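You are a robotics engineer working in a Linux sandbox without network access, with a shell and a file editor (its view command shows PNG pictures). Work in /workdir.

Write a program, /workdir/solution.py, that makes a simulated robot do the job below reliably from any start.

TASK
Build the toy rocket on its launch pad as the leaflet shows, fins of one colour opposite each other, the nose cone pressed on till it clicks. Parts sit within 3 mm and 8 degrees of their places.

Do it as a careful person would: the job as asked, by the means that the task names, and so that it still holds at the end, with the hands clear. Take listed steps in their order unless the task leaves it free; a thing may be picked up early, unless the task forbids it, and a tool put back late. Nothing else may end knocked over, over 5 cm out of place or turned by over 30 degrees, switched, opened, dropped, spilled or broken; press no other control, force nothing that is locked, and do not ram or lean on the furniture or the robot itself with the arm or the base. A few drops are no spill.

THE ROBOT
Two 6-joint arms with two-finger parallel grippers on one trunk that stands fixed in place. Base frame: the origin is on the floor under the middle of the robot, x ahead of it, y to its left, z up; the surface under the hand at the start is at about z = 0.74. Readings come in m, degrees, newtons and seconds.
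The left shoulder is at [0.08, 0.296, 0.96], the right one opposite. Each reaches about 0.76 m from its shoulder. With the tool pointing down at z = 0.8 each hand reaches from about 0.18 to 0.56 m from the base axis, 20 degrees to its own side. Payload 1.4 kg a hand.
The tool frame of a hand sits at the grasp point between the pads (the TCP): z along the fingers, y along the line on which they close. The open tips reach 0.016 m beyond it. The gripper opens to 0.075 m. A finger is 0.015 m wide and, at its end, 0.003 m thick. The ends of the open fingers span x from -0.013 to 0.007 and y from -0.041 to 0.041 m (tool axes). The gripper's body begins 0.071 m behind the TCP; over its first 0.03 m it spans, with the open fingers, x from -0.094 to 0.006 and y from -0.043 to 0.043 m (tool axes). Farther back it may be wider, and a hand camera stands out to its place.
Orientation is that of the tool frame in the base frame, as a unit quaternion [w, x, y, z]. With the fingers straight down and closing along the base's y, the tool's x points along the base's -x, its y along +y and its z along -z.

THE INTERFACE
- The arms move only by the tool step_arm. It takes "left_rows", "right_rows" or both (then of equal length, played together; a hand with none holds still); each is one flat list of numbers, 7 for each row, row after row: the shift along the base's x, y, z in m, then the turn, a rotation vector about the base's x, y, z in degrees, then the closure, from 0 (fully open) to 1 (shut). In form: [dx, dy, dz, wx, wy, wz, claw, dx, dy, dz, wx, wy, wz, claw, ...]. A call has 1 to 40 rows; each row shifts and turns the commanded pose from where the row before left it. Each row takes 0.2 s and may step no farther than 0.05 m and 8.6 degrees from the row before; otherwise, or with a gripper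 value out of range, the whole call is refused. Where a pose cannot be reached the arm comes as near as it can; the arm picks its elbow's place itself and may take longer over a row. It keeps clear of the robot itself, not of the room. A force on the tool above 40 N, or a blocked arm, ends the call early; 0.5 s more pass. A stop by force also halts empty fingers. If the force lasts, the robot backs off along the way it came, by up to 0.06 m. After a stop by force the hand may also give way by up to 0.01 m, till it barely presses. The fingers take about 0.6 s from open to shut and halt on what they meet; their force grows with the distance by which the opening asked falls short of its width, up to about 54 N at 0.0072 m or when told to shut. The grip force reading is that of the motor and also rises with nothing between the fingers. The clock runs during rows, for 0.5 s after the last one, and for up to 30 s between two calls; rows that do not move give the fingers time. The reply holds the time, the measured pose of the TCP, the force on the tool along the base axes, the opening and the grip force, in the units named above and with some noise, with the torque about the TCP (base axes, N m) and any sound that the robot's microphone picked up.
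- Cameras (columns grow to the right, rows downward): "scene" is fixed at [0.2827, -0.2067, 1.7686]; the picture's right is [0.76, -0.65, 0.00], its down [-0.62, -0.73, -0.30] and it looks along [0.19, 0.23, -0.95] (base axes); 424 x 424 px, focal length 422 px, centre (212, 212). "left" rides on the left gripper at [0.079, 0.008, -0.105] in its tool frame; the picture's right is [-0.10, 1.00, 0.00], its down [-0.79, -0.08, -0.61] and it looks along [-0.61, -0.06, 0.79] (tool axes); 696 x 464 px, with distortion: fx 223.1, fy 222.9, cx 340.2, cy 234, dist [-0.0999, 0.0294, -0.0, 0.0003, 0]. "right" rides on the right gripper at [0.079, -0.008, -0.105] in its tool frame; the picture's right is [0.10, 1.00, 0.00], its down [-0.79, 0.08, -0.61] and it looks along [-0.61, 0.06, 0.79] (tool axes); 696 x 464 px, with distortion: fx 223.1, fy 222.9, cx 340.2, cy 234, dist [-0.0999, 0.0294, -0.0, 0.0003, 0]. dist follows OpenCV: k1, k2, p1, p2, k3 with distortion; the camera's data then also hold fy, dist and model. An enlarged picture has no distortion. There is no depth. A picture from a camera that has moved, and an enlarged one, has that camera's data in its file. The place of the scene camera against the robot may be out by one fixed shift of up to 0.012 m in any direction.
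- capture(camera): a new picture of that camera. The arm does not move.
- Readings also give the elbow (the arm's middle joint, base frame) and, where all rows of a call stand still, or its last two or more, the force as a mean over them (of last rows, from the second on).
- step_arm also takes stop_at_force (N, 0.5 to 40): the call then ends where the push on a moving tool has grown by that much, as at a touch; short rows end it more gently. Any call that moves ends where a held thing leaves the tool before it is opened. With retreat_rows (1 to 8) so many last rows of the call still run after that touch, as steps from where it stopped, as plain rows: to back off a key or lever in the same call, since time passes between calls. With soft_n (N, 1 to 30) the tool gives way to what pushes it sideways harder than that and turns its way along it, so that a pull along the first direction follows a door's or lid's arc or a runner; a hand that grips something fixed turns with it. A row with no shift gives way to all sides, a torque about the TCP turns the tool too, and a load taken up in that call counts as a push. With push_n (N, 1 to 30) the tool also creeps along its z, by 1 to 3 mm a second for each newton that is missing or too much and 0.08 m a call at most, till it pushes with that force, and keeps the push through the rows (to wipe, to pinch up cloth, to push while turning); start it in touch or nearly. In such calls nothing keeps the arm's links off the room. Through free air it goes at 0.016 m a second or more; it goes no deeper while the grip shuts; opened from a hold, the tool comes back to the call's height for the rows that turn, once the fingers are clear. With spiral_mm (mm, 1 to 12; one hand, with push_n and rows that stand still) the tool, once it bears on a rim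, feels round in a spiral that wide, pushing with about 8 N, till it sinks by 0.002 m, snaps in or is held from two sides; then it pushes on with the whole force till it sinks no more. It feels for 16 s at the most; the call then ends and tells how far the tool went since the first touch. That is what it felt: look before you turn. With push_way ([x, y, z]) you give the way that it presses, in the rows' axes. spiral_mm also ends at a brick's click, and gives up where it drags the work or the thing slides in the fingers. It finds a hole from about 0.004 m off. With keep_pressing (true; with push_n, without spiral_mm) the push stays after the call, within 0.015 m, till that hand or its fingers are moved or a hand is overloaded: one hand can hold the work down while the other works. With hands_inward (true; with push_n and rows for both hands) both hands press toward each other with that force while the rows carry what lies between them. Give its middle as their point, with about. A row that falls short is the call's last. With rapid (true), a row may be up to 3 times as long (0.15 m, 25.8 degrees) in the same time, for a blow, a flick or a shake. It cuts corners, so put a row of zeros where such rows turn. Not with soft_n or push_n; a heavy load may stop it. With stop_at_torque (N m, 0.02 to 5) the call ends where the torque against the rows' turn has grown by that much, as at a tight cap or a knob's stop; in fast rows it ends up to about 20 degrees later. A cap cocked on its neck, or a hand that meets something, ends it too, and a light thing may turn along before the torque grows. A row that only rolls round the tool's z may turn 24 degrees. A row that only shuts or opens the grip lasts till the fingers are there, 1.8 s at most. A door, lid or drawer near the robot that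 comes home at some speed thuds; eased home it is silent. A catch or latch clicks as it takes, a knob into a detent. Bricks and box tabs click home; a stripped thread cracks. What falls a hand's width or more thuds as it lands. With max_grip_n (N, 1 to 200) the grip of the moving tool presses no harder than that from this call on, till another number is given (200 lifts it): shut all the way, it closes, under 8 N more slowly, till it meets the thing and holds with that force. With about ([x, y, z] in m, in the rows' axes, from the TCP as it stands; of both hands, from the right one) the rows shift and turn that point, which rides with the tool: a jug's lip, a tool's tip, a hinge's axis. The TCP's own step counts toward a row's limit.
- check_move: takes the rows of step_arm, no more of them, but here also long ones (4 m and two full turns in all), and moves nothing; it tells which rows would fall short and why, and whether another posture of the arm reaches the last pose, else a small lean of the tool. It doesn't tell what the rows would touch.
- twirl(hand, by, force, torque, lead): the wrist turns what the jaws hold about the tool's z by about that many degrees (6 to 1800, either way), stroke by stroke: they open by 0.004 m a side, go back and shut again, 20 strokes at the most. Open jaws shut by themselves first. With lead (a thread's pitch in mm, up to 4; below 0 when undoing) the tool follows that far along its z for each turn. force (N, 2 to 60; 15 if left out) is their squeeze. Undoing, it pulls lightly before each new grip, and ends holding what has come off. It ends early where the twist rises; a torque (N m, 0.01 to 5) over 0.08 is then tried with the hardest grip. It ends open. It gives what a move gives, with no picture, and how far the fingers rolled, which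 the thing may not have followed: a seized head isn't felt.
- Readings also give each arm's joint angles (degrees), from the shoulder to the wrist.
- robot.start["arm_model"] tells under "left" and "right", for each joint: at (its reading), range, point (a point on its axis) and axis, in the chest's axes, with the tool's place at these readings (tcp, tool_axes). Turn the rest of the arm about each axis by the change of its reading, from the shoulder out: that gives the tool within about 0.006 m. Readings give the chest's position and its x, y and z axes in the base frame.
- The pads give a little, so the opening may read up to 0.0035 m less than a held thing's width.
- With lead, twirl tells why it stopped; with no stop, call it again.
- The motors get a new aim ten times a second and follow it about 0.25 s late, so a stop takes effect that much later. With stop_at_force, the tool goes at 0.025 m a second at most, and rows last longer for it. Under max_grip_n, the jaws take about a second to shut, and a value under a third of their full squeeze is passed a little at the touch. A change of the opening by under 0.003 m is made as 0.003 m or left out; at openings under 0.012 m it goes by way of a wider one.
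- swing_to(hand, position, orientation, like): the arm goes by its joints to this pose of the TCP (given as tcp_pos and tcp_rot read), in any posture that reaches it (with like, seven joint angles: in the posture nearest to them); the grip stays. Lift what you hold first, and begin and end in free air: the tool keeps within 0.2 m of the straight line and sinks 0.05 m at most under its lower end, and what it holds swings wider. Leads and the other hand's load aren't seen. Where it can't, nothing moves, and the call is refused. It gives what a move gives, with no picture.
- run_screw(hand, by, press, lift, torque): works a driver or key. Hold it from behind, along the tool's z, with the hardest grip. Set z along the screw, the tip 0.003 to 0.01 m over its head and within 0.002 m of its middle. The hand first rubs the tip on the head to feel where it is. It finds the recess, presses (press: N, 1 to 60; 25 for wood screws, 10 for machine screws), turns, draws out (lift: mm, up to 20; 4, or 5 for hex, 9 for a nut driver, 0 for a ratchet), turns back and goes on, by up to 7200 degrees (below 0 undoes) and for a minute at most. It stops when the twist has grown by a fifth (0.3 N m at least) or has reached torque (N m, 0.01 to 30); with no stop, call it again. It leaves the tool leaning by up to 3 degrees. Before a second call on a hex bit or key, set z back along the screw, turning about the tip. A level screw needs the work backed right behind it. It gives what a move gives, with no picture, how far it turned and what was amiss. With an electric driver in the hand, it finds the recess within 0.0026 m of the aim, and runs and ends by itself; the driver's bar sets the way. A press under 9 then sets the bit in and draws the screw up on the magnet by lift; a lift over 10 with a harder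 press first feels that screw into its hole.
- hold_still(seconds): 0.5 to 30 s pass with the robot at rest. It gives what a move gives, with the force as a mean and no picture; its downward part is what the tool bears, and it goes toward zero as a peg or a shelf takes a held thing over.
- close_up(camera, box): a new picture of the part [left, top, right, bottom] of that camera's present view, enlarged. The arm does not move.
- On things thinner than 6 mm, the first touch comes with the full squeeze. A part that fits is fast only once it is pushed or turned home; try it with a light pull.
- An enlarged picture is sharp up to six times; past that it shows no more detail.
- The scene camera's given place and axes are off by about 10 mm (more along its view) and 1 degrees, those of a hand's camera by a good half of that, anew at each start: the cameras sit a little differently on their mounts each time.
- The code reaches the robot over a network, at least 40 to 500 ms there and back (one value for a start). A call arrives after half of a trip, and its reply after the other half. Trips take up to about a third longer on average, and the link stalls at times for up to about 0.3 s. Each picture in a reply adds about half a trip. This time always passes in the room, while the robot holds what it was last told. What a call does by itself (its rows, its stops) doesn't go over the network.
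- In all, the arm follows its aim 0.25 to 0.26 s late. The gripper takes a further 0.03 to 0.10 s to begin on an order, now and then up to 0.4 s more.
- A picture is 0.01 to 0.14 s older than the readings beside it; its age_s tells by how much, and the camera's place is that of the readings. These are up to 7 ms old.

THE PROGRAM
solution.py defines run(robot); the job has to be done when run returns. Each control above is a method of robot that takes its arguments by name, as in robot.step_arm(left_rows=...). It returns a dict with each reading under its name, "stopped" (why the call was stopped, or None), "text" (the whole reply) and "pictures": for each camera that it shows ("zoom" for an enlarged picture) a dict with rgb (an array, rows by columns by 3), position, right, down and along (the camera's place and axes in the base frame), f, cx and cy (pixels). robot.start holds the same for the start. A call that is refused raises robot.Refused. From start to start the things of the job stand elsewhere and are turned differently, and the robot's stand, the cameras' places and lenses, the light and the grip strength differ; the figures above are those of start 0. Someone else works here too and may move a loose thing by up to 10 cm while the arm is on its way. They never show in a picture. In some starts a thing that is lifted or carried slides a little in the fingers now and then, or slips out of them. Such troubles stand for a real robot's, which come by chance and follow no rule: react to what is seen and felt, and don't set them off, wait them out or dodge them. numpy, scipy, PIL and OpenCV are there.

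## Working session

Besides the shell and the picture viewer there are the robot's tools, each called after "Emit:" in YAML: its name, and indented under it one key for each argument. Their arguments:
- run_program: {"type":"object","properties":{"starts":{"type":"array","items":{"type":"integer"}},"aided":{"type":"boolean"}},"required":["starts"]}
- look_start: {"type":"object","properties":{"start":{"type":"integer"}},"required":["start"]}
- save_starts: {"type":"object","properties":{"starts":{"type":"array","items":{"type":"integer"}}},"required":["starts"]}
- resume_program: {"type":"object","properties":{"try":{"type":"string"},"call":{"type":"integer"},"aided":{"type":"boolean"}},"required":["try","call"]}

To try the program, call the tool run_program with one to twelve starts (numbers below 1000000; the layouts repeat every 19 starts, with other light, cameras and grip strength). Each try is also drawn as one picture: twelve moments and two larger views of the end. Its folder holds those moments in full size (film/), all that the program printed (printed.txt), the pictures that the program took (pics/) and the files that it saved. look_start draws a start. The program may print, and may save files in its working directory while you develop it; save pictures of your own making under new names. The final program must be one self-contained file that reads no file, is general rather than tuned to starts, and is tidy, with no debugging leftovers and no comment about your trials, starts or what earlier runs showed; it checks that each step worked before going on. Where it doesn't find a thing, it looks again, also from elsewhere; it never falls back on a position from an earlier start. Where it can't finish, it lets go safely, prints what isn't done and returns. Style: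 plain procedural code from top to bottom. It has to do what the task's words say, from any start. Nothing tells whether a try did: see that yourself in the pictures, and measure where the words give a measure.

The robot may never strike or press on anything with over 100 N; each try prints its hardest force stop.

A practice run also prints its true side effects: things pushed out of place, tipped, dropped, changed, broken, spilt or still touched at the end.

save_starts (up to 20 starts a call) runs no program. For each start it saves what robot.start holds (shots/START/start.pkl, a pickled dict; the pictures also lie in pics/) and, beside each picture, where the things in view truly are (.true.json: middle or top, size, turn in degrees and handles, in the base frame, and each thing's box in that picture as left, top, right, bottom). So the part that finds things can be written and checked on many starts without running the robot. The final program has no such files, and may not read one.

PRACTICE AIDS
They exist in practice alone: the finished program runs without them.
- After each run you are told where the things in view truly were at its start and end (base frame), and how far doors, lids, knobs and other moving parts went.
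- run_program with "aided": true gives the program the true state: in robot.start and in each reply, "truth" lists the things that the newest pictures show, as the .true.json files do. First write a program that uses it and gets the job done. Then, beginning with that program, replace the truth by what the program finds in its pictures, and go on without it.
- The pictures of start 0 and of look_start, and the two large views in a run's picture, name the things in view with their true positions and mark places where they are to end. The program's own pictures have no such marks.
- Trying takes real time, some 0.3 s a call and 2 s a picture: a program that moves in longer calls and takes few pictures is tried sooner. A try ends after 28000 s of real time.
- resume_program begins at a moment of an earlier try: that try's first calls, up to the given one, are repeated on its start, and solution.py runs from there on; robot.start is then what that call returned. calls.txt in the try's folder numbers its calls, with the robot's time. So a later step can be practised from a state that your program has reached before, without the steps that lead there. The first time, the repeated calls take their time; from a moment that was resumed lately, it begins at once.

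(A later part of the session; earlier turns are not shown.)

```bash
cd /workdir/dev; cat p7_fit.py p8_job.py
```

```text
from p6_grip import *


# ---------------------------------------------------------------- fitting one part to another

def sight_joint(room, arm, base, point, extent):
    """Sees the held part and the part that it goes on in the same pictures, so that their offset is exact.
    The pictures show so many metres round the point, which is in the axes of that part."""
    thing, seat, views = room["things"][arm["holds"]], room["things"][base], []
    shape, seat["sightings"] = thing["shape"], []
    for eye in (arm["other"], arm):
        thing["T"] = held_pose(arm)
        view = photograph(eye, apply(seat["T"], point), extent)
        T, score = sight(room, view, base, seat["T"])
        if score < GOOD:
            raise Trouble("the %s is not where it was" % base)
        record(room, seat, view, T, score)
        views.append((view, inv(seat["T"]) @ view["T"]))
    for view, relative in views:
        view["T"] = seat["T"] @ relative
    views, hiders = [view for view, _ in views], hiders_of(room, arm["holds"])
    guess, fits = centred(arm, shape, held_pose(arm)), []
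    for view in views:
        for T in (fit([view], shape, guess, (0.004, 2), hiders=hiders)[0], locate(view, shape, [guess], 0.011, (0.004, 2), hiders)[0]):
            fits.append(fit(views, shape, centred(arm, shape, T), (0.003, 1), (6, 5, 4, 3, 3), hiders, lenient=True))
    T, score = max(fits, key=lambda f: f[1])
    for view in views: shown(view, shape, T, score, hiders)  # DEV
    T = nearest_alike(shape, T, held_pose(arm))
    note("  part", score, gap(held_pose(arm), T) / [MM, MM, MM, DEG, DEG, DEG], (inv(tool_pose(arm)) @ T)[:3, 3] * 1e3)  # DEV
    if score < 0.4:
        raise Trouble("the %s doesn't sit in the fingers as it did" % arm["holds"])
    thing["T"], arm["grip"] = T, inv(tool_pose(arm)) @ T


def watch_with_other_hand(room, arm, point):
    """Takes the free hand's camera to look at the point, as squarely across the working hand as it can."""
    helper = arm["other"]
    yaw = bearing(helper, point)
    set_jaws(helper, 0.02)
    look_from(room, helper, point, yaw + np.clip(wrapped(heading(tool_pose(arm)[:3, 1]) - yaw, 180), -25, 25), 45, 0.24)


def offset_from(arm, T):
    """Where the held thing is, in the axes of this pose."""
    return (inv(T) @ held_pose(arm))[:3, 3]


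def off(arm, T):  # DEV
    return np.r_[offset_from(arm, T) * 1e3, turn_vector((inv(T) @ held_pose(arm))[:3, :3]) / DEG].round(2)  # DEV


def rate_of(arm, joint, T):
    """How the held thing moves, in the axes of this pose, for each radian of the joint."""
    there = tool_pose(arm, arm["q"] + 0.01 * np.eye(6)[joint]) @ arm["grip"]
    return ((inv(T) @ there)[:3, 3] - offset_from(arm, T)) / 0.01


def trim_sideways(arm, mouth, aside):
    """Rolls the wrist, which moves the held thing sideways more finely than any other joint can."""
    wanted = arm["q"][5] + np.clip((aside - offset_from(arm, mouth)[1]) / rate_of(arm, 5, mouth)[1], -4 * DEG, 4 * DEG)
    for count in range(6):
        if abs(arm["q"][5] - wanted) < 0.25 * DEG:
            break
        arm["slack"][int(wanted > arm["q"][5]), 5] += 0.5 * (wanted - arm["q"][5]) * (count > 0)
        follow(arm, [np.r_[arm["q"][:5], wanted]], free=False)
    note("trim", count, "left", (arm["q"][5] - wanted) / DEG)  # DEV


def feel_in(arm, mouth, nudge):
    """Lowers the held thing on the mouth by the shoulder alone. While it bears there, the wrist
    slides it forward, so that its low side catches the edge and it sinks in."""
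    height, rate, aims = offset_from(arm, mouth)[2], rate_of(arm, 1, mouth)[2], []
    for step in range(13):
        depth = np.interp(step, [0, 3, 8, 12], [0.001 - height, 0.002, 0.004, 0.008])
        aim = arm["q"] + arm["slack"].mean(0)
        aim[1] += np.ptp(arm["slack"][:, 1]) / 2 - (height + depth) / rate
        aim[3] -= np.interp(step, [3, 8, 11], [0, nudge, 0]) * DEG
        aims.append(aim)
    q = arm["q"]  # DEV
    play(arm, aims + aims[-1:] * 3)
    note("felt", (arm["q"] - q) / DEG, arm["reply"][arm["side"] + "_ft_force"])  # DEV
    relax(arm)


def thread(room, arm, base, mouth, pitch, short, extent, nudge):
    """Starts the held part into a close fit that has no lead-in. The mouth is in the axes of the base
    part, its x towards the arm. The part comes down pitched and a little short of it."""
    seat, point = room["things"][base], mouth[:3, 3]
    carry(room, arm, seat["T"] @ mouth @ pose(ry(pitch), [0.008, 0, 0.018]))
    watch_with_other_hand(room, arm, apply(seat["T"], point))
    sight_joint(room, arm, base, point, extent)
    note("first seen", off(arm, seat["T"] @ mouth))  # DEV
    for aside in (0, 0, 0.4, -0.4, 0, 0.8, -0.8, 0):
        for _ in range(4):
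            settle(arm, carry_to(arm, seat["T"] @ mouth @ pose(ry(pitch), [short - 0.001, 0, 0.003])), 0.001, 3)
            relax(arm)
            sight_joint(room, arm, base, point, extent)
            (x, y, z), rate = offset_from(arm, seat["T"] @ mouth), rate_of(arm, 1, seat["T"] @ mouth)
            note("hover", off(arm, seat["T"] @ mouth), "lands", (x - z * rate[0] / rate[2]) * 1e3)  # DEV
            if abs(y) < 0.002 and 0.0008 < z < 0.005 and abs(x - z * rate[0] / rate[2] - short) < 0.00125:
                break
        trim_sideways(arm, seat["T"] @ mouth, aside * MM)
        feel_in(arm, seat["T"] @ mouth, nudge)
        sight_joint(room, arm, base, point, extent)
        x, y, z = offset_from(arm, seat["T"] @ mouth)
        note("DOWN", arm["holds"], aside, off(arm, seat["T"] @ mouth), arm["reply"][arm["side"] + "_ft_force"])  # DEV
        if z < -0.0015 and np.hypot(x, y) < 0.002:
            return
        glide(arm, shifted(tool_pose(arm), (0.009 - min(z, 0)) * UP), free=False)
    raise Trouble("the %s won't go onto the %s" % (arm["holds"], base))


def slide_down(room, arm, base, mouth, depths):
    """Guides the part down by stages, as far as it follows. Gives the depth that it has reached."""
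    for depth in depths:
        goal = room["things"][base]["T"] @ mouth @ pose(p=-depth * UP)
        glide(arm, carry_to(arm, goal), 0.004, free=False)
        note("slide", depth, off(arm, goal), arm["reply"][arm["side"] + "_ft_force"])  # DEV
        if offset_from(arm, goal)[2] > 0.008:
            break
    return depth - offset_from(arm, goal)[2]


def ease_in(room, arm, base, mouth, extent):
    """Starts the held part, upright, into a fit that has a lead-in."""
    seat, point = room["things"][base], mouth[:3, 3]
    carry(room, arm, seat["T"] @ shifted(mouth, 0.022 * UP))
    watch_with_other_hand(room, arm, apply(seat["T"], point))
    sight_joint(room, arm, base, point, extent)
    note("first seen", off(arm, seat["T"] @ mouth))  # DEV
    for _ in range(4):
        for _ in range(4):
            settle(arm, carry_to(arm, seat["T"] @ shifted(mouth, 0.004 * UP)), 0.0008, 3)
            sight_joint(room, arm, base, point, extent)
            note("hover", off(arm, seat["T"] @ mouth))  # DEV
            if size(offset_from(arm, seat["T"] @ mouth)[:2]) < 0.0018:
                break
        slide_down(room, arm, base, mouth, (0.006, 0.014))
        relax(arm)
        sight_joint(room, arm, base, point, extent)
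        note("DOWN", arm["holds"], off(arm, seat["T"] @ mouth))  # DEV
        x, y, z = offset_from(arm, seat["T"] @ mouth)
        if z < -0.005 and np.hypot(x, y) < 0.004:
            return
        glide(arm, shifted(tool_pose(arm), (0.012 - min(z, 0)) * UP), free=False)
    raise Trouble("the %s won't go onto the %s" % (arm["holds"], base))


def bear_down(arm, force, rows=6):
    """Presses straight down, more and more up to this force."""
    start = arm["q"] + arm["slack"].mean(0)
    lead = pushing(arm, arm["q"], -UP * force)
    lead += np.ptp(arm["slack"], axis=0) / 2 * np.sign(lead) * ramp(np.abs(lead), 0, 2 * DEG)
    play(arm, [start + share * lead for share in eased(rows)] + [start + lead] * 2)
    note("bear", force, arm["reply"][arm["side"] + "_ft_force"], (arm["q"] + arm["slack"].mean(0) - start) / DEG)  # DEV
from p7_fit import *


# ---------------------------------------------------------------- the leaflet's steps

PAD_TOP, POST_TOP = 0.0142, 0.085  # over the pad's foot
FLANGE_TOP, RAIL_TOP, TUBE_SEAT, SPIGOT_TOP = 0.0035, 0.0497, 0.0505, 0.0655  # over the hub's foot
CONE_SEAT, TUBE_TOP = 0.0825, 0.094  # over the tube's foot
SLOT_RADIUS = 0.01645


def place_pad(room):
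    """Sets the pad down where both hands can work on it."""
    pad, site = room["things"]["pad"], free_place(room, "pad", 0.056, (0.39, 0.04))
    if holding(room, "pad") or tilt(pad["T"]) > 3 or size(pad["T"][:2, 3] - site[:2]) > 0.025:
        targets = spun_targets(upright(site))
        put_down(room, holding(room, "pad") or take(room, "pad", plan_grip(room, "pad", grips_for(room, "pad"), targets)), targets)
    if tilt(pad["T"]) > 4:
        raise Trouble("the pad doesn't stand level")


def destine(room, arm, base, place):
    """Takes note where on the base part the held part is to go."""
    room["things"][arm["holds"]].update(seat=(base, place), worker=arm)


def fasten(room, name):
    """Takes note that the part is in its seat."""
    thing = room["things"][name]
    base, place = thing["seat"]
    thing.update(on=(base, place), raised=room["things"][base]["raised"] + place[2, 3], sightings=[])
    carry_along(room)


def inspect(room, name):
    """How far a mounted part stands above its place. If neither hand's camera finds it there, it is not mounted."""
    thing = room["things"][name]
    worker = thing["worker"]
    for arm in (worker["other"], worker):
        if arm is worker or size(tool_pose(arm)[:3, 3] - middle_of(thing)) > 0.22:
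            go_home(room, arm["other"])
            look_from(room, arm, middle_of(thing), bearing(arm, middle_of(thing)) + 35 * (arm is worker and is_fin(thing)), 45, 0.24)
        proud = stands_proud(room, spot(room, arm, thing["on"][0], beside=name), name)
        if proud < np.inf:
            return proud
    thing.update(on=None, raised=0.0)
    raise Trouble("the %s is not in its place" % name)


def press_home(room, name, forces):
    """Checks that the mounted part is all the way down, and presses it there if it is not."""
    for _ in range(3):
        if inspect(room, name) < 0.0016:
            return
        _, arm, grip = plan_grip(room, name, grips_for(room, name))
        if arm is None:
            break
        close_on(room, arm, name, grip, 200)
        for force in forces:
            bear_down(arm, force)
        let_go(room, arm)
        room["things"][name]["worker"] = arm
    raise Trouble("the %s won't go all the way down" % name)


def slot_way(room):
    """The heading at which a slot faces the right arm."""
    return bearing(room["arms"][1], room["things"]["pad"]["T"][:3, 3]) + 180


def mount_hub(room):
    hub, pad = room["things"]["hub"], room["things"]["pad"]
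    if not hub["on"]:
        arm, target = fetch(room, "hub", spun_targets(upright(apply(pad["T"], POST_TOP * UP), slot_way(room)), 90, lean=40))
        destine(room, arm, "pad", upright(PAD_TOP * UP))
        mouth = upright(POST_TOP * UP, heading((inv(pad["T"]) @ target)[:3, 0]))
        ease_in(room, arm, "pad", mouth, 0.22)
        if slide_down(room, arm, "pad", mouth, (0.03, 0.05, POST_TOP - PAD_TOP + 0.002)) < 0.025:
            raise Trouble("the hub won't slide down the post")
        fasten(room, "hub")
        let_go(room, arm)
    arm = hub["worker"]
    go_home(room, arm["other"])
    look_from(room, arm, middle_of(hub), bearing(arm, middle_of(hub)), 30, 0.22)
    view = spot(room, arm, "pad", beside="hub")
    T, score = sight(room, view, "hub", hub["T"])
    note("hub on pad", (inv(pad["T"]) @ T)[:3, 3] * 1e3)  # DEV
    if score < GOOD or size((inv(pad["T"]) @ T)[:3, 3] - PAD_TOP * UP) > 0.005:
        hub.update(on=None, raised=0.0)
        raise Trouble("the hub is not down on the pad")
    record(room, hub, view, T, score)


def slot_place(slot):
    return upright(FLANGE_TOP * UP, 90 * slot) @ pose(p=[SLOT_RADIUS, 0, 0])


def slots_taken(room):
    """The colour of the fin in each of the hub's slots that has one."""
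    fins = [rider for rider in riders_of(room, room["things"]["hub"]) if is_fin(rider)]
    return {round(heading(fin["on"][1][:3, 0]) / 90) % 4: fin["shape"]["paint"] for fin in fins}


def slot_colours(room, view, slot):
    """Votes for what the view shows in this slot: a yellow fin, a blue one or none."""
    things, eye = room["things"], view["T"][:3, 3]
    blade = block(np.arange(9, 42, 2), [0], np.arange(3, 43, 2))
    points = apply(things["hub"]["T"] @ slot_place(slot), blade[blade[:, 0] + blade[:, 2] < 56] * MM)
    hiders = [(shape, T, 1) for shape, T in [*hiders_of(room, "hub"), (things["hub"]["shape"], things["hub"]["T"])] if "fin" not in shape]
    hiders += [(fin_shape("blue"), things["hub"]["T"] @ slot_place(slot + k), 9) for k in (1, 2, 3)]
    for shape, T, far in hiders:
        points = points[~blocked(shape["solids"], apply(inv(T), eye), apply(inv(T), points), far, -0.001)]
    u, v = project(view, points).astype(int).T
    inside = (u >= 0) & (u < view["rgb"].shape[1]) & (v >= 0) & (v < view["rgb"].shape[0])
    shares = {paint: cv2.dilate(paint_share(view["rgb"], paint), np.ones((7, 7)))[v[inside], u[inside]] for paint in ("yellow", "blue")}
    return {None: np.sum(1 - np.maximum(*shares.values())), **{paint: share.sum() for paint, share in shares.items()}}


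def see_slots(room, arm):
    """Looks how the hub is turned. Its quarters look alike but for the fins in them."""
    view, taken = spot(room, arm, "hub", 0.02), slots_taken(room)
    votes = [slot_colours(room, view, slot) for slot in range(4)]
    scores = [sum(votes[(slot + quarter) % 4][taken.get(slot)] for slot in range(4)) + 25 * (quarter == 0) for quarter in range(4)]
    note("quarters", np.array(scores), taken, np.array([list(v.values()) for v in votes]).round().astype(int).tolist())  # DEV
    for fin in filter(is_fin, riders_of(room, room["things"]["hub"])):
        fin["on"] = "hub", pose(rz(90 * np.argmax(scores))) @ fin["on"][1]
    carry_along(room)


def slot_angle(room, slot):
    """How far the hub has to turn for this slot to face the right arm."""
    return wrapped(slot_way(room) - heading(room["things"]["hub"]["T"][:3, 0]) - 90 * slot)


def slot_for(room, name):
    """The slot opposite the other fin of this colour, or else the free one that is nearest to hand."""
    taken, paint = slots_taken(room), room["things"][name]["shape"]["paint"]
    return min((slot for slot in range(4) if slot not in taken),
               key=lambda slot: (taken.get((slot + 2) % 4) != paint, abs(slot_angle(room, slot))))


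def plan_turn(room, angle, arms):
    """The best way (cost, arm, grip, sweep) to turn the hub by its spigot through this angle, or half of it."""
    hub, best = room["things"]["hub"], (np.inf, None, None, 0)
    centre, level = hub["T"][:3, 3], turn_onto(hub["T"][:3, 2], UP) @ hub["T"][:3, :3]
    for arm in arms:
        for sweep in (angle, angle - 360 * np.sign(angle), angle / 2):
            for aside, lean in block((0, -20, 20), (13, 3), [0])[:, :2]:
                grip = pose(level.T @ hand_turn(bearing(arm, centre) + aside - sweep / 2, lean), [0, 0, SPIGOT_TOP + 0.004])
                cost = abs(sweep) / 90 + abs(aside) / 40 + (arm is room["arms"][0]) + (lean < 10) + 5 * (abs(sweep) < abs(angle))
                for share, back in ((0, 0), (0, 0.06), (0.5, 0), (1, 0), (1, 0.03)):
                    if cost < best[0]:
                        cost += strain(room, arm, turned(backed(hub["T"] @ grip, back), rz(share * sweep), centre), 0.056, rocket_parts(room))
                best = min(best, (cost, arm, grip, sweep), key=lambda b: b[0])
    note("turn hub", best[0], best[1] and best[1]["side"], best[3])  # DEV
    return best


def present_slot(room, name):
    """Turns the hub on the post till the slot for this fin faces the right arm."""
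    hub = room["things"]["hub"]
    for _ in range(4):
        angle = slot_angle(room, slot_for(room, name))
        if abs(angle) < 12:
            return
        _, arm, grip, sweep = plan_turn(room, angle, [arm for arm in room["arms"] if not arm["holds"]])
        if arm is None:
            break
        go_home(room, arm["other"])
        close_on(room, arm, "hub", grip, 20)
        start, centre, path = shifted(tool_pose(arm), 0.001 * UP), apply(hub["T"], SPIGOT_TOP * UP), [arm["q"]]
        for share in eased(int(abs(sweep) / 5) + 3):
            q = joints_for(arm, turned(start, rz(share * sweep), centre), path[-1])
            path.append(path[-1] if q is None or joint_room(arm, q) < 2 else q)
        follow(arm, path[1:], free=False)
        let_go(room, arm, 0.03)
        see_slots(room, arm)
    raise Trouble("the hub won't turn")


def mount_fin(room, name):
    arm = room["arms"][1]
    if name not in rocket_parts(room):
        present_slot(room, name)
        fetch_fin(room, name)
        place = slot_place(slot_for(room, name))
        mouth = shifted(place, (RAIL_TOP - FLANGE_TOP) * UP)
        destine(room, arm, "hub", place)
        thread(room, arm, "hub", mouth, -4, 0.001, 0.115, 3)
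        if slide_down(room, arm, "hub", mouth, (0.015, 0.027, 0.038, RAIL_TOP - FLANGE_TOP + 0.002)) < 0.012:
            raise Trouble("the %s won't slide down its slot" % name)
        fasten(room, name)
        let_go(room, arm, 0.04)
    press_home(room, name, (5, 9))


def mount_tube(room):
    hub = room["things"]["hub"]
    if not room["things"]["tube"]["on"]:
        arm, target = fetch(room, "tube", spun_targets(upright(apply(hub["T"], SPIGOT_TOP * UP)), 10, lean=40))
        spin = pose(rz(heading(inv(arm["grip"])[:3, 1]) + 90))
        arm["grip"] = arm["grip"] @ spin
        mouth = upright(SPIGOT_TOP * UP, heading((inv(hub["T"]) @ target @ spin)[:3, 0]))
        destine(room, arm, "hub", upright(TUBE_SEAT * UP))
        thread(room, arm, "hub", mouth, 7, 0.0025, 0.16, 4)
        slide_down(room, arm, "hub", mouth, (0.007, SPIGOT_TOP - TUBE_SEAT + 0.004))
        fasten(room, "tube")
        let_go(room, arm, 0.04)
    press_home(room, "tube", (8, 16, 24))


def clicked(room):
    return any(arm["clicked"] for arm in room["arms"])


def forget_clicks(room):
    for arm in room["arms"]:
        arm["clicked"] = False


def mount_cone(room):
    tube = room["things"]["tube"]
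    places = spun_targets(upright(apply(tube["T"], (TUBE_TOP - 0.005) * UP)))

    def targets(arm, grip):
        hides_tube = (grip @ arm["mount"])[2, 2] < -0.8
        return [(cost + 9 * hides_tube, T) for cost, T in places(arm, grip)]
    arm, target = fetch(room, "cone", targets)
    mouth = upright(TUBE_TOP * UP, heading((inv(tube["T"]) @ target)[:3, 0]))
    destine(room, arm, "tube", upright(CONE_SEAT * UP))
    forget_clicks(room)
    ease_in(room, arm, "tube", mouth, 0.17)
    fasten(room, "cone")
    let_go(room, arm)


def press_cone(room):
    """Puts the cone in the tube and presses it from above, harder and harder till it clicks."""
    cone = room["things"]["cone"]
    if not cone["on"]:
        mount_cone(room)
    elif inspect(room, "cone") > 0.004:
        forget_clicks(room)
    if not clicked(room):
        _, arm, grip = plan_grip(room, "cone", grips_for(room, "cone"))
        if arm is None:
            raise Trouble("no hand can press the cone")
        close_on(room, arm, "cone", grip, 200)
        for force in (8, 14, 20, 26, 31, 35):
            if not arm["clicked"]:
                bear_down(arm, force)
        let_go(room, arm)
        cone["worker"] = arm
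    if inspect(room, "cone") > 0.004 or not clicked(room):
        raise Trouble("the cone won't click")


# ---------------------------------------------------------------- the job

def free_hands(room):
    """After a trouble: lets go of mounted parts, lifts the others clear, and finds out whether they are still held.
    A part that was lost right over its seat may have dropped into it. One that is held badly is set down."""
    for arm in sorted(room["arms"][::(-1) ** room["doubt"]], key=lambda arm: bool(arm["holds"])):
        name = arm["holds"]
        thing = room["things"].get(name)
        relax(arm)
        if name in rocket_parts(room)[1:]:
            let_go(room, arm)
        elif name and arm["width"] < 0.5 * arm["held_width"]:
            base, place = thing.get("seat", ("pad", pose(p=[1, 0, 0])))
            over_seat = size(gap(held_pose(arm), room["things"][base]["T"] @ place)[:2]) < 0.012
            thing["T"], arm["holds"], arm["lift"] = None, None, 0.0
            if over_seat:
                fasten(room, name)
        get_clear(room, arm)
    for arm in room["arms"]:
        if arm["holds"] and (not held_well(room, arm) or room["doubt"] == 3):
            put_down(room, arm)
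        elif not arm["holds"]:
            set_jaws(arm, 0.05)


def look_again(room):
    free_hands(room)
    survey(room)
    hub, arm = room["things"]["hub"], room["arms"][1]
    if hub["on"]:
        find_fins(room)
        go_home(room, room["arms"][0])
        look_from(room, arm, middle_of(hub), bearing(arm, middle_of(hub)), 25, 0.26)
        see_slots(room, arm)


def attempt(room, step, *arguments):
    """Tries the step a few times, and looks at everything anew in between. Tells whether it is done."""
    for count in range(7):
        room["doubt"] = max(0, count - 1)
        try:
            if count:
                look_again(room)
            step(room, *arguments)
            return True
        except (Trouble, room["arms"][0]["robot"].Refused) as trouble:
            print("Trouble:", trouble)
            note("TROUBLE", trouble)  # DEV
    return False


def clear_hands(room):
    """Sets down whatever is still held and takes the hands away."""
    for arm in room["arms"]:
        if arm["holds"] in rocket_parts(room)[1:]:
            let_go(room, arm)
        elif arm["holds"]:
            put_down(room, arm)
    for arm in sorted(room["arms"], key=lambda arm: -tool_pose(arm)[2, 3]):
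        go_home(room, arm)


def run(robot):
    room = new_room(robot)
    steps = [("finding the parts", survey), ("setting the pad down", place_pad), ("the hub", mount_hub), ("finding the fins", find_fins),
             *(("the " + name, mount_fin, name) for name in FINS), ("the body tube", mount_tube), ("the nose cone", press_cone)]
    room, steps = resumed(robot, room, steps)  # DEV
    while steps and attempt(room, *steps[0][1:]):
        steps.pop(0)
        checkpoint(room, str(10 - len(steps)))  # DEV
    attempt(room, clear_hands)
    print("Not done: " + ", ".join(step[0] for step in steps) if steps else "The rocket is built.")
```

```bash
cd /workdir; grep -n "CHECKPOINT\|TROUBLE" runs/028_start130/out.txt | head -30; ls runs/028_start130 | head -30; awk '/CHECKPOINT 6/{f=1} f' runs/028_start130/out.txt | head -90 | cut -c1-170
```

```text
63:[52|42] CHECKPOINT 1 52
68:[55|43] TROUBLE the pad is not where it was
105:[90|55] CHECKPOINT 2 90
155:[145|70] CHECKPOINT 3 145
164:[148|71] CHECKPOINT 4 148
209:[206|87] CHECKPOINT 5 206
251:[261|100] CHECKPOINT 6 261
312:[337|122] TROUBLE the first blue fin won't slide down its slot
316:[342|123] TROUBLE the first blue fin can't be set down
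320:[347|124] TROUBLE the first blue fin can't be set down
324:[351|125] TROUBLE the first blue fin can't be set down
328:[355|126] TROUBLE the first blue fin can't be set down
332:[359|127] TROUBLE the first blue fin can't be set down
336:[363|128] TROUBLE the first blue fin can't be set down
339:[363|128] TROUBLE the first blue fin can't be set down
343:[367|129] TROUBLE the first blue fin can't be set down
347:[371|130] TROUBLE the first blue fin can't be set down
351:[375|131] TROUBLE the first blue fin can't be set down
355:[379|132] TROUBLE the first blue fin can't be set down
359:[383|133] TROUBLE the first blue fin can't be set down
363:[387|134] TROUBLE the first blue fin can't be set down
calls.txt
ck_1.pkl
ck_2.pkl
ck_3.pkl
ck_4.pkl
ck_5.pkl
ck_6.pkl
dbg.pkl
film
film.png
out.txt
pics
printed.txt
solution.py
v
[261|100] CHECKPOINT 6 261
[261|100] turn hub 0.97 right -87.3
[261|100] travel left [0.29 0.36 1.02] routes [23.2] 18.2
[263|100] travel right [0.391 0.032 0.891] routes [17.8] 16.5
[265|101]   sight hub right [0.849] [ 0.299  0.892 -0.068  0.137 -0.136 -0.085]
[267|102]   sight hub right [0.867] [-0.429  0.514 -0.143  0.288  0.1    0.013]
[268|102] at grip hub [-0.812 -0.061 -0.151]
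[270|102] width 27.8 of 28.8 15.6
[275|103]   sight hub right [0.871] [-1.2 -1.4  0.2  0.5  0.3 -0.4]
[275|103] quarters [761.2  29.8 736.2  29.8] {2: 'yellow', 0: 'yellow'} [[4, 231, 0], [217, 18, 0], [0, 159, 0], [129, 8, 0]]
[275|103] plan first blue fin 10.6 right [ 0.157 -0.017 -0.987] [33.  0. 32.]
[276|103] travel right [ 0.294 -0.152  0.842] routes [11.8] 9.33
[278|104]   sight holder right [0.785 0.164 0.182 0.785] [ 0.21   0.717  0.357 -0.092 -0.467 -0.034]
[278|104]   proud first blue fin 0.818 [ 0.128  0.221 -0.138  0.158 -0.054  0.423]
[281|105]   sight holder right [0.718 0.181 0.193 0.718] [-0.125  0.085 -0.098 -0.133  0.103 -0.206]
[281|105]   proud first blue fin 0.644 [-0.008  0.317 -0.156  0.299  0.073  0.388]
[283|105] at grip first blue fin [1.024 0.107 0.409]
[285|105] width 3.2 of 4 32.6
[287|106]   sight first blue fin right [0.934] [ 7.8  1.7 -8.1  0.1 -0.3  3. ]
[287|106] travel right [ 0.349 -0.004  0.873] routes [9.9] 7.94
[289|106] look from left 0.667
[289|106] travel left [0.311 0.109 0.918] routes [27.1] 20
[291|107]   sight hub left [0.829] [ 0.3 -1.1 -1.6 -0.5 -0.4  0.3]
[292|108]   sight hub right [0.908] [-1.8  0.7  1.4  0.8  0.2 -0.3]
[292|108]   part 0.584 [-4.6 -8.5  9.9 -0.6 -0.  -3. ] [-26.   -0.4  35.5]
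[292|108] first seen [15.   2.7 30.9  0.5 -4.4 -3. ]
[298|109]   sight hub left [0.823] [ 1.8 -0.7 -1.3 -0.9 -0.2 -0.8]
[299|110]   sight hub right [0.881] [-2.2 -0.3  0.6  0.1  1.3  0.7]
[299|110]   part 0.807 [ 0.663  0.444  0.54  -1.186  0.616 -0.172] [-26.8  -0.6  35. ]
[299|110] hover [ 2.  -1.1  0.8  0.6 -4.2 -0. ] lands 2.3
[305|111]   sight hub left [0.803] [ 2.2  0.2 -0.7 -0.2 -1.4 -0.7]
[306|112]   sight hub right [0.898] [-1.4 -0.1  0.7  0.3  1.1  1.2]
[306|112]   part 0.818 [-0.193  0.125 -0.16  -0.088 -0.31   0.383] [-26.8  -0.4  35.2]
[306|112] hover [ 1.1 -1.4  1.5  0.2 -4.1 -0. ] lands 1.6
[308|112] trim 2 left -0.111
[309|112] felt [ 0.     0.439 -0.386  0.25   0.     0.027] [-3.9, -2.6, 4.1]
[311|113]   sight hub left [0.797 0.371 0.623 0.641 0.486 0.575 0.798] [ 1.8  0.2 -0.5 -0.2 -1.  -0.2]
[312|114]   sight hub right [0.865] [-1.8 -0.3 -0.1  0.1  1.4  1.4]
[312|114]   part 0.756 [-0.068  0.254 -0.235 -0.343  0.462  0.304] [-26.9  -0.2  35.5]
[312|114] DOWN first blue fin 0 [ 1.  -0.9  1.   0.8 -4.5  3. ] [-0.8, 0.5, 1.4]
[319|115]   sight hub left [0.847] [ 1.9  0.2 -0.3 -0.2 -1.1 -2.1]
[320|116]   sight hub right [0.821] [-1.1  0.4  1.4  1.   0.3  0.6]
[320|116]   part 0.603 [ 0.  -0.8 -1.2  1.7 -0.9 -1.1] [-26.2  -0.8  36.6]
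[320|116] hover [-1.   1.   2.9 -0.4 -3.1  0.5] lands -0.0293
[321|116] trim 1 left -0.00195
[322|116] felt [ 0.     0.708 -0.1   -0.035 -0.018  0.15 ] [-2.3, -2.0, 4.0]
[324|117]   sight hub left [0.774 0.371 0.638 0.642 0.527 0.53  0.775] [ 1.2 -0.2 -1.4 -0.9 -0.4  0.5]
[325|118]   sight hub right [0.878] [-1.4  0.   0.4 -0.   1.1 -0.5]
[325|118]   part 0.838 [ 0.551  0.926  0.741 -1.082  0.455  0.6  ] [-27.3  -0.4  36. ]
[325|118] DOWN first blue fin 0 [-0.9 -0.2  0.1 -0.6 -3.5 -2.4] [0.0, -0.7, 1.4]
[331|119]   sight hub left [0.843] [ 1.5  0.2 -0.1  0.1 -1.1  0.6]
[332|120]   sight hub right [0.855] [-2.1  0.3  0.8  0.9  0.3  0.2]
[332|120]   part 0.602 [-0.7 -0.7 -2.3  1.1 -0.7 -0.2] [-26.   -0.5  38.1]
[332|120] hover [ 0.4  0.4  1.  -0.1 -4.  -0.8] lands 0.723
[332|120] trim 0 left -0.132
[333|120] felt [ 0.     0.678 -0.326 -0.186  0.    -0.001] [-1.7, -1.2, 2.9]
[335|121]   sight hub left [0.807] [ 2.3 -0.3 -0.8 -0.9 -0.3 -0.4]
[336|122]   sight hub right [0.856] [-2.2  0.4  0.5  0.7  0.5  0.5]
[336|122]   part 0.611 [-0.022  0.143 -0.187 -0.094  0.349  0.146] [-26.1  -0.4  38.3]
[336|122] DOWN first blue fin 0.4 [-0.4  0.3 -2.6 -0.2 -4.  -0.8] [-0.5, -0.2, 1.3]
[337|122] slide 0.015 [-1.7 -0.  12.7  0.   0.4  0.1] [1.4, 1.4, 5.9]
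[337|122] TROUBLE the first blue fin won't slide down its slot
[342|123]   sight first blue fin right [0.965] [ 2.   5.9 -3.   0.2 -0.3  3.3]
[342|123] free place first blue fin [0.142 0.39  0.29 ]
[342|123] target first blue fin inf
[342|123] TROUBLE the first blue fin can't be set down
[347|124]   sight first blue fin right [0.966] [-2.1  1.8 -1.9 -0.3  0.   3.4]
[347|124] free place first blue fin [0.142 0.39  0.29 ]
[347|124] target first blue fin inf
[347|124] TROUBLE the first blue fin can't be set down
[351|125]   sight first blue fin right [0.965] [-2.   1.8  0.9  0.  -0.3  3.4]
[351|125] free place first blue fin [0.142 0.39  0.29 ]
[351|125] target first blue fin inf
[351|125] TROUBLE the first blue fin can't be set down
[355|126]   sight first blue fin right [0.967] [-1.9  1.9  0.3  0.1 -0.3  3.4]
[355|126] free place first blue fin [0.142 0.39  0.29 ]
[355|126] target first blue fin inf
[355|126] TROUBLE the first blue fin can't be set down
[359|127]   sight first blue fin right [0.962] [-1.9  1.9  0.2  0.1 -0.3  3.4]
[359|127] free place first blue fin [0.142 0.39  0.29 ]
[359|127] target first blue fin inf
[359|127] TROUBLE the first blue fin can't be set down
[363|128]   sight first blue fin right [0.961] [-1.7  2.1 -0.2  0.1 -0.3  3.4]
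[363|128] free place first blue fin [0.142 0.39  0.29 ]
[363|128] target first blue fin inf
[363|128] TROUBLE the first blue fin can't be set down
[363|128] free place first blue fin [0.142 0.39  0.29 ]
[363|128] target first blue fin inf
[363|128] TROUBLE the first blue fin can't be set down
[367|129]   sight first blue fin right [0.961] [-2.6  1.2  1.4 -0.1 -0.3  3.5]
```

```bash
cd /workdir/dev; cat v.py; cat l.sh; ls ../runs/028_start130/v | tail -50 | tr '\n' ' '; cat p2_arm.py
```

```text
import sys,glob,cv2
sys.path.insert(0,'/workdir/dev')
from mont import sheet
d=sorted(glob.glob('/workdir/runs/%s*'%sys.argv[1]))[0];F=sorted(glob.glob(d+'/v/*.jpg'));N=[]
for a in sys.argv[4:]:
    if ':' in a:
        i,j=a.split(':');i=int(i);N+=F[i-(i>0):(int(j) if j else None)]
    else:N.append(F[int(a)-(int(a)>0)])
sheet([cv2.imread(f)[...,::-1] for f in N],int(sys.argv[2]),scale=float(sys.argv[3]))
# usage: l.sh RUN from to [grep -v pattern]
awk -F'[][|]' -v a=$2 -v b=$3 '$2>=a && $2<=b' /workdir/runs/$1/out.txt | grep -v "${4:-^$}" | sed 's/  */ /g; s/\[ /[/g' | cut -c1-${W:-150}
085.jpg 086.jpg 087.jpg 088.jpg 089.jpg 090.jpg 091.jpg 092.jpg 093.jpg 094.jpg 095.jpg 096.jpg 097.jpg 098.jpg 099.jpg 100.jpg 101.jpg 102.jpg 103.jpg 104.jpg 105.jpg 106.jpg 107.jpg 108.jpg 109.jpg 110.jpg 111.jpg 112.jpg 113.jpg 114.jpg 115.jpg 116.jpg 117.jpg 118.jpg 119.jpg 120.jpg 121.jpg 122.jpg 123.jpg 124.jpg 125.jpg 126.jpg 127.jpg 128.jpg 129.jpg 130.jpg 131.jpg 132.jpg 133.jpg 134.jpg from p1_vision import *


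# ---------------------------------------------------------------- the arms

JOINTS = [0, 1, 3, 4, 5, 6]
STIFFNESS = np.array([80, 80, 80, 10, 10, 10.0])  # N m per radian
SLACK = np.array([0.45, 1.05, 1.0, 1.0, 0.65, 0.6]) * DEG  # how far friction makes a joint trail its aim
BACKLASH = np.array([0.12, 0.04, 0.03, 0.04, 0.07, 0.03]) * DEG  # how far its reading runs ahead of it


class Trouble(Exception):
    """A step did not work."""


def hand_turn(yaw, lean):
    """The tool pointing down, then leaning its tips towards the heading yaw."""
    return rz(yaw) @ ry(-lean) @ np.diag([-1.0, 1.0, -1.0])


def read_pose(reply, side):
    w, x, y, z = reply[side + "_tcp_rot"]
    return pose(Rotation.from_quat([x, y, z, w]).as_matrix(), reply[side + "_tcp_pos"])


def camera_pose(picture):
    return pose(squared_up(np.c_[picture["right"], picture["down"], picture["along"]]), picture["position"])


def new_arm(robot, side):
    start = robot.start
    chest = pose(squared_up(np.array(start["chest axes"]).T), start["chest position"])
    model = start["arm_model"][side]
    at, limits, points, axes = (np.array([model[key][j] for j in JOINTS], float) for key in ("at", "range", "point", "axis"))
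    told_mount = inv(read_pose(start, side)) @ camera_pose(start["pictures"][side])
    arm = dict(robot=robot, side=side, at=at * DEG, limits=limits * DEG, points=apply(chest, points),
               axes=unit(axes @ chest[:3, :3].T), tool=chest @ pose(squared_up(np.array(model["tool_axes"]).T), model["tcp"]),
               lens=start["pictures"][side], told_mount=told_mount, mount=told_mount, mount_score=0.4, errors=np.zeros(12),
               claw=0.0, holds=None, lift=0.0, clicked=False, adrift=False, slack=np.array([-SLACK, SLACK]))
    arm["q"] = arm["aim"] = read_joints(arm, start)
    take_reading(arm, start)
    return arm


def chain(arm, q):
    """The tool's pose at these joint angles, its rates of motion, and the joints' places."""
    T, points, axes = np.eye(4), np.zeros((6, 3)), np.zeros((6, 3))
    for j, (point, axis) in enumerate(zip(arm["points"], arm["axes"])):
        points[j], axes[j] = T[:3, :3] @ point + T[:3, 3], T[:3, :3] @ axis
        R = turn(axis * (q[j] - arm["at"][j]))
        T = T @ pose(R, point - R @ point)
    T = T @ arm["tool"]
    return T, np.vstack([np.cross(axes, T[:3, 3] - points).T, axes.T]), points


def solve_chain(arm, goal, q):
    """Joint angles near q that reach the goal, or None."""
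    weight = np.array([1, 1, 1, 0.2, 0.2, 0.2])
    for _ in range(25):
        T, J, _ = chain(arm, q)
        miss, J = gap(T, goal) * weight, J * weight[:, None]
        if size(miss) < 2e-6:
            return q
        step = np.linalg.solve(J.T @ J + 1e-5 * np.eye(6), J.T @ miss)
        q = q + step * min(1, 0.5 / np.abs(step).max())
    return None


def tool_pose(arm, q=None):
    """Where the tool truly is at these joint readings."""
    return chain(arm, (arm["q"] if q is None else q) + arm["errors"][:6])[0]


def joints_for(arm, goal, near=None):
    """The joint readings that truly put the tool at the goal, or None."""
    q = solve_chain(arm, goal, (arm["q"] if near is None else near) + arm["errors"][:6])
    return None if q is None else q - arm["errors"][:6]


def joint_room(arm, q):
    """Degrees to the nearest joint limit, or to the stretched or folded elbow."""
    joints = chain(arm, q)[2]
    bend = np.arccos(unit(joints[2] - joints[1]) @ unit(joints[3] - joints[2])) / DEG
    return min(np.min(q - arm["limits"][:, 0]) / DEG, np.min(arm["limits"][:, 1] - q) / DEG, bend - 25, 160 - q[2] / DEG)


def read_joints(arm, reply):
    """The joint readings, made finer with the tool's pose."""
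    q = np.array(reply[arm["side"] + "_joint angles"])[JOINTS] * DEG
    T, J, _ = chain(arm, q)
    weight = np.repeat([1 / 5e-5, 1 / 7e-4], 3)
    J, miss = J * weight[:, None], gap(T, read_pose(reply, arm["side"])) * weight
    return q + np.linalg.solve(J.T @ J + np.eye(6) / 6e-4 ** 2, J.T @ miss)


def past_backlash(arm, read):
    """Where the joints are, given what their motors read."""
    lead = arm["aim"] - read - arm["slack"].mean(0)
    return np.where(np.abs(lead) > SLACK / 2, read - np.sign(lead) * BACKLASH, np.clip(arm["q"], read - BACKLASH, read + BACKLASH))


def take_reading(arm, reply):
    arm["q"] = past_backlash(arm, read_joints(arm, reply))
    arm["width"] = reply[arm["side"] + "_gripper_width"]
    arm["clicked"] |= any(sound in reply.get("text", "") for sound in ("heard: snap", "heard: click"))
    arm["reply"] = reply  # DEV


def play(arm, aims, **options):
    """Commands these joint angles, one row each."""
    rows, last = [], chain(arm, arm["aim"])[0]
    for aim in aims:
        T = chain(arm, aim)[0]
        step = gap(last, T) / [1, 1, 1, DEG, DEG, DEG]
        count = int(max(size(step[:3]) / 0.049, size(step[3:]) / 8.5)) + 1
        rows += [[*(step / count), arm["claw"]]] * count
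        last = T
    arm["aim"] = aims[-1]
    for first in range(0, len(rows), 40):
        flat = [float(x) for row in rows[first:first + 40] for x in row]
        reply = arm["robot"].step_arm(**{arm["side"] + "_rows": flat}, **options)
        take_reading(arm, reply)
        if reply["stopped"] or "out of reach" in reply["text"]:
            for halted in (arm, arm["other"]) if reply["stopped"] else (arm,):
                halted.update(aim=read_joints(halted, reply), slack=np.array([-SLACK, SLACK]), adrift=True)
            raise Trouble("the %s arm was %s" % (arm["side"], reply["stopped"] or "at the end of its reach"))


def pushing(arm, q, force, point=None):
    """How far the joints have to be aimed ahead to press with this force at the point."""
    T, J, _ = chain(arm, q + arm["errors"][:6])
    lever = np.zeros(3) if point is None else point - T[:3, 3]
    return J.T @ np.r_[force, np.cross(lever, force)] / STIFFNESS


def follow(arm, path, rest=1, free=True):
    """Takes the joints along the path. Each is aimed ahead by the slack that its friction needs;
    where the way is free, what is left over at the end teaches the slack."""
    aims, last, lead, run = [], arm["q"], arm["slack"].mean(0), np.zeros(6)
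    for q in path:
        step = np.where(np.abs(q - last) > 0.06 * DEG, q - last, 0)
        lead = np.select([step > 0, step < 0], arm["slack"][::-1], lead)
        run = np.where(run * step < 0, 0, run) + step
        last = last + step
        aims.append(last + lead + pushing(arm, last, UP * arm["lift"]))
    play(arm, aims + aims[-1:] * rest)
    if free:
        taught = np.array([run < -0.8 * DEG, run > 0.8 * DEG])
        arm["slack"] = np.clip(arm["slack"] + 0.3 * taught * np.clip(last - arm["q"], -1.5 * DEG, 1.5 * DEG), -2.4 * DEG, 2.4 * DEG)


def eased(count):
    return (1 - np.cos(np.arange(1, count + 1) / count * np.pi)) / 2


def joint_line(start, end, pace=4):
    return [start + s * (end - start) for s in eased(int(np.abs(end - start).max() / DEG / pace) + 3)]


def tool_line(arm, start, goal, pace=0.012):
    """Joint angles that take the tool straight from those at the start to the goal, or None."""
    T, path = tool_pose(arm, start), [start]
    way, least = gap(T, goal), min(2, joint_room(arm, start) - 0.1)
    for s in eased(int(max(size(way[:3]), 0.2 * size(way[3:])) / pace) + 3):
        path.append(joints_for(arm, pose(turn(s * way[3:]) @ T[:3, :3], T[:3, 3] + s * way[:3]), path[-1]))
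        if path[-1] is None or joint_room(arm, path[-1]) < least:
            return None
    return path[1:]


def glide(arm, goal, pace=0.012, free=True):
    path = tool_line(arm, arm["q"], goal, pace)
    if path is None:
        raise Trouble("a place is out of the %s arm's reach" % arm["side"])
    follow(arm, path, free=free)


def settle(arm, goal, within=0.0012, tries=5, free=True):
    """Glides to the goal and corrects what the friction leaves, aiming farther where a joint sticks."""
    glide(arm, goal, free=free)
    usual = arm["slack"]
    for _ in range(tries):
        if size(gap(tool_pose(arm), goal)[:3]) < within:
            break
        q = joints_for(arm, goal)
        way = np.sign(q - arm["q"]) * (np.abs(q - arm["q"]) > 0.15 * DEG)
        follow(arm, [np.where(way, q, arm["q"])], free=False)
        more = arm["slack"] - usual + 0.6 * np.array([way < 0, way > 0]) * (q - arm["q"])
        arm["slack"] = usual + np.clip(more, -DEG, DEG)
    arm["slack"] = usual


def aim_anew(arm):
    """After a stop, the commanded pose is only roughly known. This tells it to the robot outright."""
    T = chain(arm, arm["aim"])[0]
    orientation, like = np.roll(Rotation.from_matrix(T[:3, :3]).as_quat(), 1), np.insert(arm["aim"] / DEG, 2, 0)
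    arm["adrift"] = False
    take_reading(arm, arm["robot"].swing_to(hand=arm["side"], position=T[:3, 3].tolist(), orientation=orientation.tolist(), like=like.tolist()))


def set_jaws(arm, opening, force=30):
    arm["claw"] = float(np.clip(1 - opening / 0.075, 0, 1))
    play(arm, [arm["aim"]] * (7 if opening == 0 else 3), max_grip_n=force)


def relax(arm):
    """Takes all strain off the joints."""
    play(arm, [arm["q"] + arm["slack"].mean(0) + pushing(arm, arm["q"], UP * arm["lift"])])
```

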